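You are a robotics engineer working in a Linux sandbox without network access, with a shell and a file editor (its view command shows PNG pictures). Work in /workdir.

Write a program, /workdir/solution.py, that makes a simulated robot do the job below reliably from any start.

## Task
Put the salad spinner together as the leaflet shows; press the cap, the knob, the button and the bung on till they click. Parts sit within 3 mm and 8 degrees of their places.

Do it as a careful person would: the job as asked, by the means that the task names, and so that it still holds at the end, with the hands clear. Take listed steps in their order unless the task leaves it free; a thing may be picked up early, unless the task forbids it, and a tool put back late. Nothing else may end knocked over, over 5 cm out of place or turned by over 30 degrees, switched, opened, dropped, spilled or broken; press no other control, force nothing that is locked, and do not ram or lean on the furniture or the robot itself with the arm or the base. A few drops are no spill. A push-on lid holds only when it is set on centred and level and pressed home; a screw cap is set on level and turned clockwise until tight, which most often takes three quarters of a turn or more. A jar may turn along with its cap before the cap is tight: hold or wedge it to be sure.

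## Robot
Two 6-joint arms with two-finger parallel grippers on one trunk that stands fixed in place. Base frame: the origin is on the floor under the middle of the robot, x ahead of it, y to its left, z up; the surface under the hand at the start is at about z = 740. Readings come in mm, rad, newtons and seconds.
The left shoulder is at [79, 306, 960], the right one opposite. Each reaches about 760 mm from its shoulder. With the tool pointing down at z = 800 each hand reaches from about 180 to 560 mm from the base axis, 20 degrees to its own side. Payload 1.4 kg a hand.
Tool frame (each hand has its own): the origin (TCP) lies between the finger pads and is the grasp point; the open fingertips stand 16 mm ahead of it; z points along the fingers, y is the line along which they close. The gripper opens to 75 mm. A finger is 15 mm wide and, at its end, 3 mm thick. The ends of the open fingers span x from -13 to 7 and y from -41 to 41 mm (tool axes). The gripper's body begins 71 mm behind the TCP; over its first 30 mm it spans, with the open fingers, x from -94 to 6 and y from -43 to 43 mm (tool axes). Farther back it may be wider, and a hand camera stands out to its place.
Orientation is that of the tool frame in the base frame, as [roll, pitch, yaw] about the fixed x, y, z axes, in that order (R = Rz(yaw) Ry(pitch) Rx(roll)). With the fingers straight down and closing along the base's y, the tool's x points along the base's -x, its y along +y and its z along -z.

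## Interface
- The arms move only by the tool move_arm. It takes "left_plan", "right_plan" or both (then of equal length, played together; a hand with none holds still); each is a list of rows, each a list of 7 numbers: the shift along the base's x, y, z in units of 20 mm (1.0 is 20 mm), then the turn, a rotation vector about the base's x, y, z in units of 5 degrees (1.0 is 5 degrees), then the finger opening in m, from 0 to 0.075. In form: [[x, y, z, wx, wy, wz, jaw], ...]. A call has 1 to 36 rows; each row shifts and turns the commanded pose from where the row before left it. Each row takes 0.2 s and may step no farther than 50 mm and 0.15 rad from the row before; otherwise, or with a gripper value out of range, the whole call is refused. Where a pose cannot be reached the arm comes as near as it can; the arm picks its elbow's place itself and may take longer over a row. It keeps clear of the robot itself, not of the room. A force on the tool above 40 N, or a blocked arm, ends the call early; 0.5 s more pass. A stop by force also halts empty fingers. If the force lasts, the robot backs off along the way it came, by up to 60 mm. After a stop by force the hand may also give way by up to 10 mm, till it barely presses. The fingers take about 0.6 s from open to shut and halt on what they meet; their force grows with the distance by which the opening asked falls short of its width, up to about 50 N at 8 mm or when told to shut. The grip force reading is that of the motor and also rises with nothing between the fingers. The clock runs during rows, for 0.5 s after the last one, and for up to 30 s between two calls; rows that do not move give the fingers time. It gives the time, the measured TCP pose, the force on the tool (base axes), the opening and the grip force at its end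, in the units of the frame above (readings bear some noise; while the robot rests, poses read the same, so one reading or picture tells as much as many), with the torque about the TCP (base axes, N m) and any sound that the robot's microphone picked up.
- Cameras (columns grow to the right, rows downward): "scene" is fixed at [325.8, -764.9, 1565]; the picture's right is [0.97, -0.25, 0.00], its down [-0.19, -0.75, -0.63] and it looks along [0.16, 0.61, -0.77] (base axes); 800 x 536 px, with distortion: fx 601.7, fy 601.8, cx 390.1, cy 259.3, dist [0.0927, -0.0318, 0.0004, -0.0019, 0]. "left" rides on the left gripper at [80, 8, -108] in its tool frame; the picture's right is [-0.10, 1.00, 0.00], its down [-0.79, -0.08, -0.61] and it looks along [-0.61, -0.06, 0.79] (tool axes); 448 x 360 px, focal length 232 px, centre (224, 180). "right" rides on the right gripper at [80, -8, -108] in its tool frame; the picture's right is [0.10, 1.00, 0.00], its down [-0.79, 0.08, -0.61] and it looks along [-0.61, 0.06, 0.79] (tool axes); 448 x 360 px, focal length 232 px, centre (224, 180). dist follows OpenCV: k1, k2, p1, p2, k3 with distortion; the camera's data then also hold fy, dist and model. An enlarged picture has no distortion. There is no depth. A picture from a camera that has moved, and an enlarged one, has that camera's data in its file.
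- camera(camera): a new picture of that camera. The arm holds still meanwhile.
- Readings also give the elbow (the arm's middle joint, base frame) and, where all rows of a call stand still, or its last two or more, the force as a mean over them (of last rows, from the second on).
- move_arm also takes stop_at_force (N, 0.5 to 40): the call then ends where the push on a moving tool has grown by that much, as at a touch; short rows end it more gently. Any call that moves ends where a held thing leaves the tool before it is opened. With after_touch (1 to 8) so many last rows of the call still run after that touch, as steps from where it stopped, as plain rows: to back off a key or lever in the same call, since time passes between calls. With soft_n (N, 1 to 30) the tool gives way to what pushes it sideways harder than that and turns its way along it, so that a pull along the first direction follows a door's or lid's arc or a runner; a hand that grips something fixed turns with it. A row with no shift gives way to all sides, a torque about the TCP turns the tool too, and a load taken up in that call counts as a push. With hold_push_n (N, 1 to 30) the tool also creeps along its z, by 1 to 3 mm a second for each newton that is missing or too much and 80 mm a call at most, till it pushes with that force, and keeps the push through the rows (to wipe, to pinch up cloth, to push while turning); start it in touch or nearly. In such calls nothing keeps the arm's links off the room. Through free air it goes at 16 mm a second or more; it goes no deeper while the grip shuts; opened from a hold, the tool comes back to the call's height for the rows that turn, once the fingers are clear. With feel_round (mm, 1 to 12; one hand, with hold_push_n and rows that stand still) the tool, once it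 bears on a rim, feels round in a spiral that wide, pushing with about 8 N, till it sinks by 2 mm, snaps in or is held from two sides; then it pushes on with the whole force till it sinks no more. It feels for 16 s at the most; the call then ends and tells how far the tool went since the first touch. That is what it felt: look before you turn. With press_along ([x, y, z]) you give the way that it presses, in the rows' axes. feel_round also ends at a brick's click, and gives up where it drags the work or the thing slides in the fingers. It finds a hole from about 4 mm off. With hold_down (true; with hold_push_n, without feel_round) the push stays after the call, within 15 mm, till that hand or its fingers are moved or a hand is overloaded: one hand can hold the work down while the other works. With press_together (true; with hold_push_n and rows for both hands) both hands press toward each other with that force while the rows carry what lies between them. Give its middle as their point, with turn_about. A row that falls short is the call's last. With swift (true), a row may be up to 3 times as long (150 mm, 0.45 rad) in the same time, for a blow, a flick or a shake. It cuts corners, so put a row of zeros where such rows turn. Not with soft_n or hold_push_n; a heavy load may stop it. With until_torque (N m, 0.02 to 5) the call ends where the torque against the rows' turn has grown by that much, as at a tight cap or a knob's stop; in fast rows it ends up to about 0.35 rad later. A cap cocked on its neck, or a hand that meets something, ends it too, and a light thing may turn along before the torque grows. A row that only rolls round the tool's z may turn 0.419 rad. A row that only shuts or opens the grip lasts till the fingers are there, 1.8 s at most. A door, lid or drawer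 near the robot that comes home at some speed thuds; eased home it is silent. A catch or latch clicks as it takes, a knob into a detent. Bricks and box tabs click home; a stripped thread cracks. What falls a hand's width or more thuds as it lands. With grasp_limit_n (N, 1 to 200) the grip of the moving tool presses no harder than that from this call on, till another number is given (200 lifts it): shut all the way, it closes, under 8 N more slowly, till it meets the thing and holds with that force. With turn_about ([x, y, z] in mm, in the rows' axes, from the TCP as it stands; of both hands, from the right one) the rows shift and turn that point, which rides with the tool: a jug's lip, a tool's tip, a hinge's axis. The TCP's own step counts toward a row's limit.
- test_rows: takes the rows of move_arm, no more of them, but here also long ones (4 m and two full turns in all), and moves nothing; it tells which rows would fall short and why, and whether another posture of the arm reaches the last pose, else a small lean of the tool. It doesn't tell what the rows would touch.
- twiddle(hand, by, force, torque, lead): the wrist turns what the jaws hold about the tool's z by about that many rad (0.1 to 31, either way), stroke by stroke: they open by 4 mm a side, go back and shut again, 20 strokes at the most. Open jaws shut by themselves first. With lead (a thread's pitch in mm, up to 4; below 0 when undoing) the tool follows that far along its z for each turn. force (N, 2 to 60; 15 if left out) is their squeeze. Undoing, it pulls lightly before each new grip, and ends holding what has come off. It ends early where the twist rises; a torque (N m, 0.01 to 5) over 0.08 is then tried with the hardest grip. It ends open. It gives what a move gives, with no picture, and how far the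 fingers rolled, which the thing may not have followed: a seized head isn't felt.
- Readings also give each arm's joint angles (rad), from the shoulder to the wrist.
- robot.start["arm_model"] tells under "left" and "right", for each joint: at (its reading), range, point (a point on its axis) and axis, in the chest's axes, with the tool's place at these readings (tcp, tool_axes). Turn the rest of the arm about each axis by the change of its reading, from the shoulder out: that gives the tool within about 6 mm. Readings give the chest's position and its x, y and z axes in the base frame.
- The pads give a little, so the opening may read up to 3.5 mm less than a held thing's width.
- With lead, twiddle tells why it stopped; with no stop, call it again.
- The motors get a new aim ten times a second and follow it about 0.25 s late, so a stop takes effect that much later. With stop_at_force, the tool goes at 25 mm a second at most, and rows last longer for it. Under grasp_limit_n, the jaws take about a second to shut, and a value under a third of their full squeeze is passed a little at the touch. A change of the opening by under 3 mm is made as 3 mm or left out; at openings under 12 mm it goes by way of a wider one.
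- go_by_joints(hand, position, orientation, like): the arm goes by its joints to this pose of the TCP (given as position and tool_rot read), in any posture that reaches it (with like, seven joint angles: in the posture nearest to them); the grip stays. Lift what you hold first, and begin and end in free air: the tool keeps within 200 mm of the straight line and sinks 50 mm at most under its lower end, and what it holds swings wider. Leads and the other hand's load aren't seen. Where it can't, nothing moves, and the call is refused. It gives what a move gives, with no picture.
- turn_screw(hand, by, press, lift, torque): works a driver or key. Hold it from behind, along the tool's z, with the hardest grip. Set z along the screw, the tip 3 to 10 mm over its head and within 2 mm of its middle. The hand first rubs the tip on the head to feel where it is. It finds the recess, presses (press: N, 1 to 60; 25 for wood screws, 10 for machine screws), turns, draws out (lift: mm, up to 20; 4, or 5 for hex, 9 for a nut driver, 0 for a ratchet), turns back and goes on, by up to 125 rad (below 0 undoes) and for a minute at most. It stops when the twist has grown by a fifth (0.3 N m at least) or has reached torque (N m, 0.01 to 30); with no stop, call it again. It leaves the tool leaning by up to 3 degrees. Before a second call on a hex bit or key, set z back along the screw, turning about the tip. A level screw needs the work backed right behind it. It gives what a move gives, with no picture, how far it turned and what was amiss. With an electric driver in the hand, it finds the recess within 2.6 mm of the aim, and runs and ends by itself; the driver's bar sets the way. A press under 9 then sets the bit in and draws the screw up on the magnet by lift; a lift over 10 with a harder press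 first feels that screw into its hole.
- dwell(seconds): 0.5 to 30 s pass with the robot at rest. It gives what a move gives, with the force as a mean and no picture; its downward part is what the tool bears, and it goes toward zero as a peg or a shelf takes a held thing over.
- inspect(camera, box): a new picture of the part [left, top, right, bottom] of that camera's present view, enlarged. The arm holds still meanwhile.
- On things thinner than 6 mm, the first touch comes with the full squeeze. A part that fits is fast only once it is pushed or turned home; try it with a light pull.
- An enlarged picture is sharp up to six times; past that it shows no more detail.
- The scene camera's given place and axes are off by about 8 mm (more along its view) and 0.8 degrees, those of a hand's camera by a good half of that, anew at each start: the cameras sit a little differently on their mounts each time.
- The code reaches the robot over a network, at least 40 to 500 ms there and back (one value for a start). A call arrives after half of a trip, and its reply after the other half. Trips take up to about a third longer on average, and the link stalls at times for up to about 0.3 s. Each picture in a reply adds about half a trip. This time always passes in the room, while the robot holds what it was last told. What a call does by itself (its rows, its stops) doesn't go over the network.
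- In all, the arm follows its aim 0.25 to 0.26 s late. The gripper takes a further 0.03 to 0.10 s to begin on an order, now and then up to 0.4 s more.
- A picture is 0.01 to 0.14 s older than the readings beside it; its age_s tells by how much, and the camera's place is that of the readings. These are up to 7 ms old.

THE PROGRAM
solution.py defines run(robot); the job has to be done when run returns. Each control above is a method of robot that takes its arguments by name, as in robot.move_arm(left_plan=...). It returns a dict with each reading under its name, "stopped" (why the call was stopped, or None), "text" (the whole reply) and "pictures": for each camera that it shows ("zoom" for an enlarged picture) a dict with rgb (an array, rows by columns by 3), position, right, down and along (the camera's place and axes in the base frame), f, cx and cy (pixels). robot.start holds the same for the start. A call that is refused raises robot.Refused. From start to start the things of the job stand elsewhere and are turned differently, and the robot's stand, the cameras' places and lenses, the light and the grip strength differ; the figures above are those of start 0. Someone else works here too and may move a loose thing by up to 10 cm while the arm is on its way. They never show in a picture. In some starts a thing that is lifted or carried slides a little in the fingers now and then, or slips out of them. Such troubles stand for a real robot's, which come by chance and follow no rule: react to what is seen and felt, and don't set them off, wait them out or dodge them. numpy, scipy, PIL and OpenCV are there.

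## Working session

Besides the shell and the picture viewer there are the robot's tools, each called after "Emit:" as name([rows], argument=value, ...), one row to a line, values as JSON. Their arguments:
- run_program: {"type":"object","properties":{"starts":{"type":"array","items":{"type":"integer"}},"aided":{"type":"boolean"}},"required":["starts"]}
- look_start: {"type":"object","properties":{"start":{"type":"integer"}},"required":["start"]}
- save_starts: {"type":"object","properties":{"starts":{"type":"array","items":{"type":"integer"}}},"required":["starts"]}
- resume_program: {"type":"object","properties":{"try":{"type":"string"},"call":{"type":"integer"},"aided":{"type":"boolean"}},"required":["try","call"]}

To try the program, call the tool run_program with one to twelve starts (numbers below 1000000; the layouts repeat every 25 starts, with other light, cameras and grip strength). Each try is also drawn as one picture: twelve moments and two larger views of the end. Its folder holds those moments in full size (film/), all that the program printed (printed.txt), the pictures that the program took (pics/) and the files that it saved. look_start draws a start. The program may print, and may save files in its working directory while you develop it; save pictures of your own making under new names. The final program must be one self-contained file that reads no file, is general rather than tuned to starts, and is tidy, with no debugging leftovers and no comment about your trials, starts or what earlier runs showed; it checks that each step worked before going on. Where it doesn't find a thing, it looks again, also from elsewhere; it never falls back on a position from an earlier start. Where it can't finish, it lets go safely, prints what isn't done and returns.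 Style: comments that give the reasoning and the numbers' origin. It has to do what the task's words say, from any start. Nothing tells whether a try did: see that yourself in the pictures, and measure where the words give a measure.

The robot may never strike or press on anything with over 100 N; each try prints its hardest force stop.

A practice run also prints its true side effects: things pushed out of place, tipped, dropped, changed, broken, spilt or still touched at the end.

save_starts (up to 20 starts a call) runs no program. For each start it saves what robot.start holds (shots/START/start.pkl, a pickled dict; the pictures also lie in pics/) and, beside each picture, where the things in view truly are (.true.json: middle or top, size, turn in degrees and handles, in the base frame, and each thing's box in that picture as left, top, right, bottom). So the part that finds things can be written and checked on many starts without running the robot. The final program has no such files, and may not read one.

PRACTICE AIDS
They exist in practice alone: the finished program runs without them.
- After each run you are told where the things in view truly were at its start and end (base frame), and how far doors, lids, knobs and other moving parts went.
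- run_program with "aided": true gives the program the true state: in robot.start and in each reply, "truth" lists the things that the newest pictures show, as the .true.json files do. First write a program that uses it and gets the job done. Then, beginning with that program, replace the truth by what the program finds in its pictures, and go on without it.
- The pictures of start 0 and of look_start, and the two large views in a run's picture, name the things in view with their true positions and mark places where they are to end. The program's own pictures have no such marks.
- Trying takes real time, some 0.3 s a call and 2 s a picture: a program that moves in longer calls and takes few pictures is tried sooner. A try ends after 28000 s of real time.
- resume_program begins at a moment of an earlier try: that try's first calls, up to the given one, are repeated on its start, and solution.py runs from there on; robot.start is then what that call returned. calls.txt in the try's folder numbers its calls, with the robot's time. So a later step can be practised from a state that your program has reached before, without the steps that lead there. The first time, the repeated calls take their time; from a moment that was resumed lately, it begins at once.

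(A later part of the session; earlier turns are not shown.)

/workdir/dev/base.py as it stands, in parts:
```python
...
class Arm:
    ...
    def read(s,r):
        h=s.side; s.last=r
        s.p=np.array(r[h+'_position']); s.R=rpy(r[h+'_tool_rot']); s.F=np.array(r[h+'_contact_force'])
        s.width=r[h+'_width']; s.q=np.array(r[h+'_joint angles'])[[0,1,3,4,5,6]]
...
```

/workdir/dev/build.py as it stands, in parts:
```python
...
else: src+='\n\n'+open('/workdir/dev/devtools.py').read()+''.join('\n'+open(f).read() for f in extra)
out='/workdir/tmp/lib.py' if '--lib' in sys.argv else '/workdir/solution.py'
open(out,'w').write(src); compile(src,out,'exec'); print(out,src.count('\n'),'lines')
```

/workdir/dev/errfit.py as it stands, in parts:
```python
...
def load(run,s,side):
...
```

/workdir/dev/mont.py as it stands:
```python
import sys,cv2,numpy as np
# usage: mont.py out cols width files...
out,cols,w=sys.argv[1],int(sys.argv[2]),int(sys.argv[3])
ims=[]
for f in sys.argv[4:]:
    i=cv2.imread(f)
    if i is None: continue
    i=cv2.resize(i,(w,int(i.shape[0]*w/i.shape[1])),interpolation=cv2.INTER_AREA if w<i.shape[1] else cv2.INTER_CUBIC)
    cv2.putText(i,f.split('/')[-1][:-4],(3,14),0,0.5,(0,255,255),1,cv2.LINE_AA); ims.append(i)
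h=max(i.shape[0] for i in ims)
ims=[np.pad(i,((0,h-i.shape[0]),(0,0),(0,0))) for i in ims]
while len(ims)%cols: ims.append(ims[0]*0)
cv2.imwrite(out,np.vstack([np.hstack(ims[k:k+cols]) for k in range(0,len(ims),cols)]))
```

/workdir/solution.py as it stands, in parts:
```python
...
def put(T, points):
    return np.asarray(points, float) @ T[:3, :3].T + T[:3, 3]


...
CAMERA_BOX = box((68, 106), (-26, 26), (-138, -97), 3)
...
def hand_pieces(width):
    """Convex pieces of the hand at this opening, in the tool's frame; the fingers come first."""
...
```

```bash
cd /workdir; d=$(ls -d runs/*/ | tail -1); echo $d; cut -c1-200 $d/log.txt; ls $d $d/v
```

```text
runs/009_start1/
[1 3s r3] move l 11 [-77.02  85.59   2.6 ] -> [ 194.5  522.3 1005.3] F [ 2.1  0.3 -1.6] w 75.0 0.0  
[2 6s r5] move r 12 [-141.75 -318.75   19.3 ] -> [ 196.2 -519.2 1002.2] F [ 1.3 -1.8  1.8] w 75.0 0.1  
[3 6s r7]   fit scene px0.6 bowl m0.70 n239 s1.5 ok d [-12.57  -0.58   3.39] [0.99 0.27 0.24]
[3 6s r7]   fit scene px0.5 plate m0.86 n99 s0.3 ok d [-1.5  -1.71 -0.16] [-0.22 -0.08  0.15]
[3 6s r7]   fit scene px0.5 basket m0.84 n150 s0.4 ok d [ 0.28 -4.17  0.96] [ 0.29  0.09 -0.16]
[3 6s r7]   fit scene px0.7 lid m0.68 n498 s2.0 ok d [-0.34 -4.9   4.07] [-0.18 -0.13  0.05]
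[3 6s r7]   fit scene px0.7 wheel m0.69 n151 s0.4 ok d [-0.81 -2.27  1.  ] [-0.02  0.08 -0.46]
[3 6s r7]   fit scene px0.7 board m0.29 n187 s9.5 BAD d [-0.75 10.68 -0.17] [-0.08 -0.04 -0.05]
[3 6s r7]   fit scene px0.4 board m0.28 n55 s1.1 BAD d [ 2.17  3.26 -1.73] [ 0.06 -0.14 -0.2 ]
[4 11s r12] move l 14 [ 188.28 -334.02  -29.89] -> [385.3 186.4 976.4] F [-3.6  1.  -1.6] w 75.0 0.1  
[6 11s r13]   fit left px4.0 fingers m0.87 n188 s2.7 ok d [ 0.51 -0.4   2.85] [ 0.3   0.09 -0.58]
[6 11s r13]   fit left px1.8 fingers m0.91 n112 s1.6 ok d [ 0.1  -0.05  0.32] [ 0.01 -0.04 -0.05]
[7 11s r14]   fit left px0.6 bowl m0.60 n229 s4.3 ok d [16.87 -9.76 15.17] [-1.94 -4.29 -0.86]
[7 11s r14]   fit left px0.7 plate m0.89 n164 s0.8 ok d [-4.43 -0.95  0.68] [0.07 0.42 1.05]
[7 11s r14]   fit left px0.4 lid m0.66 n168 s3.0 ok d [ 1.1   1.24 -3.44] [ 0.4  -0.1   0.15]
[7 11s r14]   fit left px0.5 basket m0.72 n164 s2.6 ok d [-0.14  1.57 -2.11] [-0.19  0.27  0.05]
[7 11s r14]   fit left wheel not visible
[7 11s r14] errors [-0.02  0.56  0.43  2.47 -0.24  0.63] [ 0.   -0.17 -0.13  0.01 -0.    0.  ] [ 9.68 -0.82  2.23  0.01  0.02 -0.12] [  81.16    7.64 -104.8 ]
[8 15s r17] move l 10 [-15.69 -86.79 -48.66] -> [368.   99.1 925.5] F [ 3.2 -2.7 -0.3] w 40.1 0.1  
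[10 15s r18]   fit left px4.0 fingers m0.90 n242 s0.2 ok d [-0.    0.06 -0.01] [-0.    0.12 -0.11]
[10 15s r18]   fit left px1.8 fingers m0.92 n112 s0.8 ok d [0.11 0.03 0.2 ] [-0.04 -0.   -0.04]
[11 15s r19]   fit left px0.5 basket m0.83 n80 s2.7 ok d [ 1.49 -3.51 -1.59] [-0.3  -0.24  0.01]
[11 15s r19]   fit left px0.7 bowl m0.62 n273 s5.5 ok d [-0.93 -2.99  2.59] [-0.33 -0.59 -0.07]
[11 15s r19]   fit left px0.7 plate m0.80 n169 s0.8 ok d [-0.65 -0.21  0.64] [0.04 0.12 0.01]
[11 15s r19] errors [ 0.2  -0.26  1.24  2.69 -0.17  1.04] [ 0.    0.14 -0.91 -0.59  0.12  0.  ] [15.64 -2.73  1.52 -0.58 -0.15  0.13] [  81.51    7.37 -104.53]
[12 20s r22] move l 15 [ 58.82 131.33  31.75] -> [429.7 231.6 960.3] F [-1.7  0.7 -0.4] w 75.0 0.1  
[13 20s r23]   fit left px0.6 bowl m0.56 n206 s1.1 ok d [-1.82 -0.46  0.26] [-0.21  0.1  -0.  ]
[13 20s r23]   fit left px0.3 lid m0.60 n232 s1.4 ok d [ 0.13  0.75 -1.7 ] [0.17 0.02 0.11]
[13 20s r23]   fit left wheel not visible
[13 20s r23]   fit left px0.9 plate m0.76 n115 s4.0 ok d [-1.52  0.23 -0.64] [-0.14  0.35  0.1 ]
[13 20s r24]   fit left px0.7 basket m0.79 n77 s1.2 ok d [-0.28 -0.1  -1.09] [-0.23 -0.16  0.02]
[13 20s r24] errors [ 0.27 -0.18  1.45  2.49 -0.12  1.25] [ 0.    0.21 -0.65 -0.33  0.3   0.  ] [15.52 -3.05  2.28 -0.41  0.24  0.15] [  81.39    7.19 -104.64]
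[13 20s r24] skip 3
[14 25s r28] move l 19 [-235.64  306.41   51.82] -> [ 193.8  540.2 1010.1] F [0.8 1.9 1.2] w 75.0 0.0  
[15 29s r33] move r 15 [259.33 358.49 -41.16] -> [ 458.3 -161.7  966.9] F [-3.7 -1.6 -1. ] w 75.0 0.1  
[17 29s r34]   fit right px4.0 fingers m0.87 n193 s4.4 ok d [ 0.53  7.13 -1.32] [0.2  0.26 0.02]
[17 29s r34]   fit right px1.7 fingers m0.96 n110 s0.9 ok d [0.05 0.03 0.26] [ 0.06 -0.04  0.  ]
[18 29s r35]   fit right px0.6 bowl m0.63 n238 s0.6 ok d [ -9.41  -9.02 -10.28] [-1.12  1.27  0.07]
[18 29s r35]   fit right px0.6 lid m0.74 n446 s5.7 ok d [10.61  0.71  5.8 ] [-0.86  0.    2.02]
[18 29s r35]   fit right px0.3 basket m0.87 n66 s4.6 ok d [-0.25  0.41 -4.36] [-0.39  0.3  -0.01]
[18 29s r35]   fit right px0.4 plate m0.75 n17 s0.0 ok d [-0.03  0.   -0.12] [-0.02  0.    0.  ]
[18 29s r35] errors [-0.16 -0.31 -0.23 -1.44 -1.39  1.83] [ 0.    0.12  0.07 -0.   -0.    0.  ] [-7.68 -3.5  -2.2   0.09 -0.    0.09] [  83.33  -12.94 -108.91]
[19 33s r37] move r 10 [-10.93  80.11 -56.08] -> [443.3 -81.5 906.6] F [-0.3 -0.3 -0.5] w 40.1 0.0  
[21 33s r39]   fit right px4.0 fingers m0.89 n243 s0.0 ok d [ 0.04 -0.01 -0.03] [ 0.03 -0.01 -0.01]
[21 33s r39]   fit right px1.7 fingers m0.94 n110 s0.4 ok d [0.1  0.   0.15] [ 0.04 -0.02 -0.01]
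[22 33s r40]   fit right px0.6 lid m0.73 n380 s1.0 ok d [ 1.15 -0.16  1.62] [-0.21 -0.05  0.08]
[22 33s r40]   fit right px0.8 bowl m0.59 n283 s1.3 ok d [-0.39 -0.64  0.34] [ 0.25 -0.57 -0.01]
[22 33s r40]   fit right px0.6 wheel m0.94 n39 s0.8 ok d [ 0.3  -0.33  0.74] [-0.07  0.17  0.05]
[22 33s r40] errors [-0.2  -0.25 -0.22 -1.71 -1.52  1.84] [ 0.    0.09 -0.14 -0.09 -0.11  0.  ] [-8.01 -3.35 -1.48  0.38 -0.08 -0.04] [  83.27  -12.84 -108.99]
[23 39s r44] move r 15 [  49.88 -121.06   29.47] -> [ 496.9 -203.4  938.6] F [2.4 0.  1.3] w 75.0 0.1  
[24 39s r45]   fit right px0.6 bowl m0.65 n135 s2.5 ok d [-0.54  2.    1.8 ] [0.45 0.12 0.03]
[24 39s r45]   fit right px0.3 basket m0.89 n45 s0.3 ok d [-0.73  0.17 -0.51] [-0.02 -0.01  0.08]
[24 39s r45]   fit right px0.4 plate m0.93 n20 s0.2 ok d [-0.18  0.16  0.58] [ 0.04  0.16 -0.02]
[24 39s r45]   fit right px0.8 lid m0.79 n287 s0.4 ok d [ 0.68 -0.09  0.06] [ 0.   -0.01  0.  ]
[24 39s r45] errors [-0.28 -0.12 -0.41 -1.9  -1.4   1.81] [ 0.   -0.01 -0.17 -0.16  0.27  0.  ] [-9.6  -3.41 -0.79  0.64  0.12 -0.1 ] [  83.14  -12.87 -109.09]
[25 42s r49] move r 12 [-123.94   45.48  -31.9 ] -> [ 367.4 -157.   902.8] F [2.3 1.8 0.3] w 40.1 0.0  
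[26 42s r50]   fit right px0.6 bowl m0.62 n200 s0.6 ok d [-1.17 -1.   -1.64] [ 0.34 -0.21 -0.09]
[26 42s r50]   fit right px0.6 lid m0.73 n423 s1.4 ok d [1.22 1.05 0.43] [-0.12 -0.02  0.1 ]
[26 42s r50]   fit right px0.3 basket m0.89 n50 s0.9 ok d [ 0.67  0.02 -1.69] [-0.11  0.15 -0.06]
[26 42s r50] errors [-0.2  -0.12 -0.32 -2.13 -1.39  1.93] [ 0.   -0.18 -0.11 -0.07  0.29  0.  ] [-10.28  -4.31   0.71   0.48   0.14  -0.11] [  83.14  -12.86 -109.09]
[27 46s r54] move r 14 [-173.22 -353.57   98.23] -> [ 199.3 -511.6 1004.2] F [ 0.   1.2 -1.1] w 40.1 0.0  
[28 52s r58] move r 22 [135.84 380.64 -49.94] -> [ 335.3 -130.4  951.4] F [1.  1.1 1.3] w 40.1 0.0  
[29 56s r63] move l 16 [ 206.91 -416.97  -72.53] -> [398.9 120.9 938.3] F [-2.1  2.5 -0.1] w 75.0 0.1  
[30 56s r63]   fit left px0.7 bowl m0.62 n295 s0.6 ok d [ 0.49  0.83 -0.14] [-0.19 -0.23 -0.05]
[30 56s r63]   fit left px0.8 plate m0.81 n134 s0.8 ok d [-0.48 -0.56 -0.24] [-0.08 -0.01  0.11]
[30 56s r63]   fit left px0.5 basket m0.84 n127 s1.2 ok d [-0.71  0.43 -0.66] [-0.04  0.    0.13]
[30 56s r63]   fit left px0.4 lid m0.75 n98 s0.5 ok d [0.69 0.32 0.4 ] [-0.06 -0.1   0.06]
[31 56s r64]   fit right px0.4 plate m0.73 n104 s1.4 ok d [-2.03  2.37  3.03] [0.31 0.11 0.17]
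[31 56s r64]   fit right px0.3 basket m0.88 n89 s0.8 ok d [-0.56  0.76 -1.07] [0.02 0.15 0.01]
[31 56s r64]   fit right px0.6 bowl m0.72 n199 s0.3 ok d [-0.02  0.36 -0.51] [ 0.24  0.11 -0.03]
[34 61s r69] move l 13 [-0.27  1.84 -0.91] -> [402.1 122.1 936.8] F [-0.5  0.3  0. ] w 75.0 0.0  
[35 61s r70]   fit left px0.4 lid m0.66 n278 s1.8 ok d [-0.18 -1.22  2.42] [-0.26 -0.1  -0.04]
[35 61s r70]   fit left px0.7 bowl m0.57 n297 s2.5 ok d [-1.28 -0.19 -0.85] [-0.23  0.07  0.13]
[35 61s r70]   fit left px0.4 wheel m0.89 n23 s0.2 ok d [-0.34 -0.02  0.34] [-0.04  0.03 -0.02]
[36 61s r71]   fit right px0.4 plate m0.73 n99 s0.2 ok d [0.43 0.12 0.16] [-0.01  0.01 -0.03]
[36 61s r71]   fit right px0.3 basket m0.90 n89 s0.2 ok d [-0.13  0.23 -0.5 ] [0.03 0.04 0.  ]
[36 61s r71]   fit right px0.6 bowl m0.71 n198 s0.1 ok d [ 0.18 -0.06 -0.33] [ 0.22  0.06 -0.01]
[39 66s r75] move l 10 [-0.94  6.19  0.34] -> [397.7 130.1 935.5] F [3.4 0.  0.4] w 75.0 0.0  
[40 66s r76]   fit left px0.4 wheel m0.69 n94 s0.6 ok d [ 1.86 -0.16  0.17] [-0.06 -0.23 -0.08]
[40 66s r76]   fit left px0.4 lid m0.84 n16 s0.6 ok d [-0.03 -0.41  1.33] [-0.08 -0.21 -0.03]
[40 66s r76]   fit left px0.8 bowl m0.71 n175 s3.2 ok d [-1.9   1.06  0.06] [-0.11 -0.12  0.11]
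[41 66s r77]   fit right px0.4 plate m0.67 n100 s0.1 ok d [-0.11 -0.13 -0.13] [-0.01  0.04 -0.  ]
[41 66s r77]   fit right px0.3 basket m0.87 n89 s0.1 ok d [-0.26  0.25 -0.05] [ 0.04 -0.02  0.03]
[41 66s r77]   fit right px0.6 bowl m0.71 n198 s0.1 ok d [ 0.22 -0.12 -0.21] [0.18 0.03 0.  ]
[44 73s r85] move r 22 [-134.74 -379.54   49.85] -> [ 200.3 -509.8 1002.4] F [-0.4  2.  -1. ] w 40.1 0.1  
[45 77s r90] move l 17 [-65.72 171.39  17.59] -> [334.1 299.1 954.1] F [2.  0.4 0.6] w 75.0 0.0  
runs/009_start1/:
calls.txt
film
film.png
hand0right.jpg
hand0scene.jpg
hand1right.jpg
hand1scene.jpg
hand2right.jpg
hand2scene.jpg
log.txt
pics
printed.txt
solution.py
trunk.pkl
v

runs/009_start1//v:
0003.pkl
0003s.jpg
0006.pkl
0006l.jpg
0007.pkl
0007l.jpg
0010.pkl
0010l.jpg
0011.pkl
0011l.jpg
0013.pkl
0013l.jpg
0017.pkl
0017r.jpg
0018.pkl
0018r.jpg
0021.pkl
0021r.jpg
0022.pkl
0022r.jpg
0024.pkl
0024r.jpg
0026.pkl
0026r.jpg
0030.pkl
0030l.jpg
0031.pkl
0031r.jpg
0035.pkl
0035l.jpg
0036.pkl
0036r.jpg
0040.pkl
0040l.jpg
0041.pkl
0041r.jpg
```

```bash
cd /workdir; d=runs/009_start1; python3 dev/mont.py tmp/m.png 3 660 $d/hand*right.jpg $d/hand*scene.jpg; python3 dev/mont.py tmp/m2.png 2 900 $d/v/0003s.jpg $d/v/0022r.jpg;  python3 - <<'E'
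exec(open('/workdir/solution.py').read())
D=pickle.load(open('/workdir/runs/009_start1/trunk.pkl','rb'))
print(set(t[:160] for T,t in D if 'every' not in t).pop())
rows=[]
for T,t in D:
    c=put(T,CAMERA_BOX.corners); allc=np.vstack([put(T,p.corners) for p in hand_pieces(75)])
    rows.append((np.maximum(allc[:,0]-130,allc[:,2]-900).min(),'every' in t,put(T,(87,0,-118)),allc[:,0].min()))
rows.sort(key=lambda r:r[0])
print([ (round(r[0]),int(r[1])) for r in rows])
print(np.array([np.r_[r[2],r[3],r[0]] for r in rows if not r[1]])[-25:])
E
```

```text
left hand would fall short: row 1 (row 1: the arm would meet the robot's body; short by 42.0 mm and 0.14 rad; no clear posture reaches the last pose from here; 
[(-72, 0), (-60, 0), (-60, 0), (-58, 0), (-50, 0), (-46, 1), (-45, 1), (-44, 0), (-44, 0), (-42, 0), (-39, 0), (-36, 1), (-34, 0), (-34, 1), (-33, 1), (-31, 1), (-30, 1), (-29, 1), (-27, 0), (-25, 0), (-21, 1), (-19, 0), (-17, 1), (-17, 1), (-16, 1), (-14, 1), (-13, 0), (-12, 0), (-11, 1), (-10, 1), (-9, 0), (-9, 1), (-9, 0), (-9, 0), (-8, 1), (-7, 0), (-7, 1), (-6, 1), (-5, 1), (-4, 0), (-4, 1), (-3, 1), (-3, 1), (-1, 1), (-1, 1), (-1, 0), (1, 1), (1, 1), (1, 1), (4, 1), (5, 1), (5, 1), (5, 1), (6, 1), (6, 0), (6, 1), (6, 0), (7, 1), (7, 0), (8, 0), (8, 1), (8, 1), (10, 1), (11, 0), (11, 0), (11, 1), (12, 1), (12, 1), (13, 1), (15, 0), (16, 0), (16, 0), (16, 0), (16, 1), (17, 1), (17, 1), (17, 0), (18, 1), (19, 0), (20, 1), (20, 1), (20, 1), (20, 1), (21, 1), (21, 1), (21, 0), (21, 1), (21, 1), (22, 1), (22, 1), (23, 1), (23, 1), (23, 1), (23, 1), (23, 1), (24, 1), (24, 1), (24, 1), (25, 1), (25, 1), (25, 1), (25, 1), (26, 1), (26, 1), (26, 1), (26, 1), (26, 1), (27, 1), (28, 1), (28, 1), (28, 1), (29, 1), (29, 1), (29, 1), (29, 1), (30, 1), (31, 1), (31, 0), (32, 1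), (32, 1), (33, 1), (34, 0), (35, 0), (35, 1), (35, 1), (35, 1), (35, 1), (35, 1), (35, 1), (36, 1), (36, 1), (36, 1), (36, 1), (36, 1), (37, 1), (37, 1), (37, 1), (37, 1), (38, 1), (40, 1), (40, 1), (40, 1), (41, 1), (41, 1), (41, 1), (42, 1), (44, 1), (45, 1), (45, 1), (45, 1), (46, 1), (47, 1), (47, 1), (48, 1), (48, 1), (48, 1), (48, 1), (48, 0), (49, 1), (49, 1), (49, 1), (49, 1), (50, 1), (50, 1), (50, 1), (50, 1), (50, 1), (51, 1), (51, 1), (52, 1), (53, 1), (53, 1), (54, 1), (54, 1), (54, 1), (55, 1), (55, 1), (55, 1), (55, 1), (56, 1), (56, 1), (56, 1), (56, 1), (57, 1), (57, 1), (58, 1), (58, 1), (58, 1), (58, 1), (59, 1), (59, 1), (59, 1), (59, 1), (59, 1), (60, 1), (60, 1), (60, 1), (60, 1), (61, 1), (61, 1), (62, 1), (62, 1), (63, 1), (63, 1), (63, 1), (63, 1), (63, 1), (64, 1), (64, 1), (65, 1), (65, 1), (65, 1), (65, 1), (66, 1), (66, 1), (66, 1), (67, 1), (67, 1), (68, 1), (69, 1), (70, 1), (70, 1), (71, 1), (72, 1), (73, 1), (74, 1), (75, 1), (76, 1), (76, 1), (76, 1), (77, 1), (78, 1), (80, 1), (83, 1), (83, 1), (86, 1), (89, 1), (91, 1), (94, 1), (99, 1), (100, 1), (103, 1), (104, 1), (104, 1), (106, 1), (107, 1), (108, 1), (115, 1), (116, 1), (125, 1)]
[[148.36 241.64 848.77 117.16 -12.84]
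 [145.21  66.99 856.89 118.22 -11.78]
 [156.04 544.85 878.36 120.68  -9.32]
 [158.77 102.16 842.5   76.65  -8.91]
 [153.48  11.26 826.98  76.95  -8.5 ]
 [157.93 446.01 812.53 108.95  -7.34]
 [163.45 404.95 812.98 117.58  -4.09]
 [167.83 351.13 856.98 122.68  -0.54]
 [113.12 261.69 933.84  75.81   5.89]
 [185.89 289.59 820.46 135.54   5.99]
 [ 73.25 198.72 934.77   1.37   6.71]
 [166.06 104.6  813.92 132.     8.11]
 [198.56 264.26 929.76 140.59  10.59]
 [140.57 307.09 938.7  107.61  10.6 ]
 [175.17 413.71 864.64 102.23  15.25]
 [122.23 320.72 936.91  94.16  15.54]
 [117.5  255.13 943.95  61.68  15.7 ]
 [ 81.4  339.55 943.58  45.61  15.74]
 [180.33 181.45 907.86 146.91  16.91]
 [201.16 412.57 901.58 148.71  18.71]
 [213.24 377.13 902.71 150.83  20.83]
 [216.42 174.54 902.03 160.89  30.89]
 [144.63 300.97 962.11  77.07  33.94]
 [ 85.86 341.81 964.44  51.2   34.51]
 [105.47 243.56 975.21  75.48  48.27]]
```

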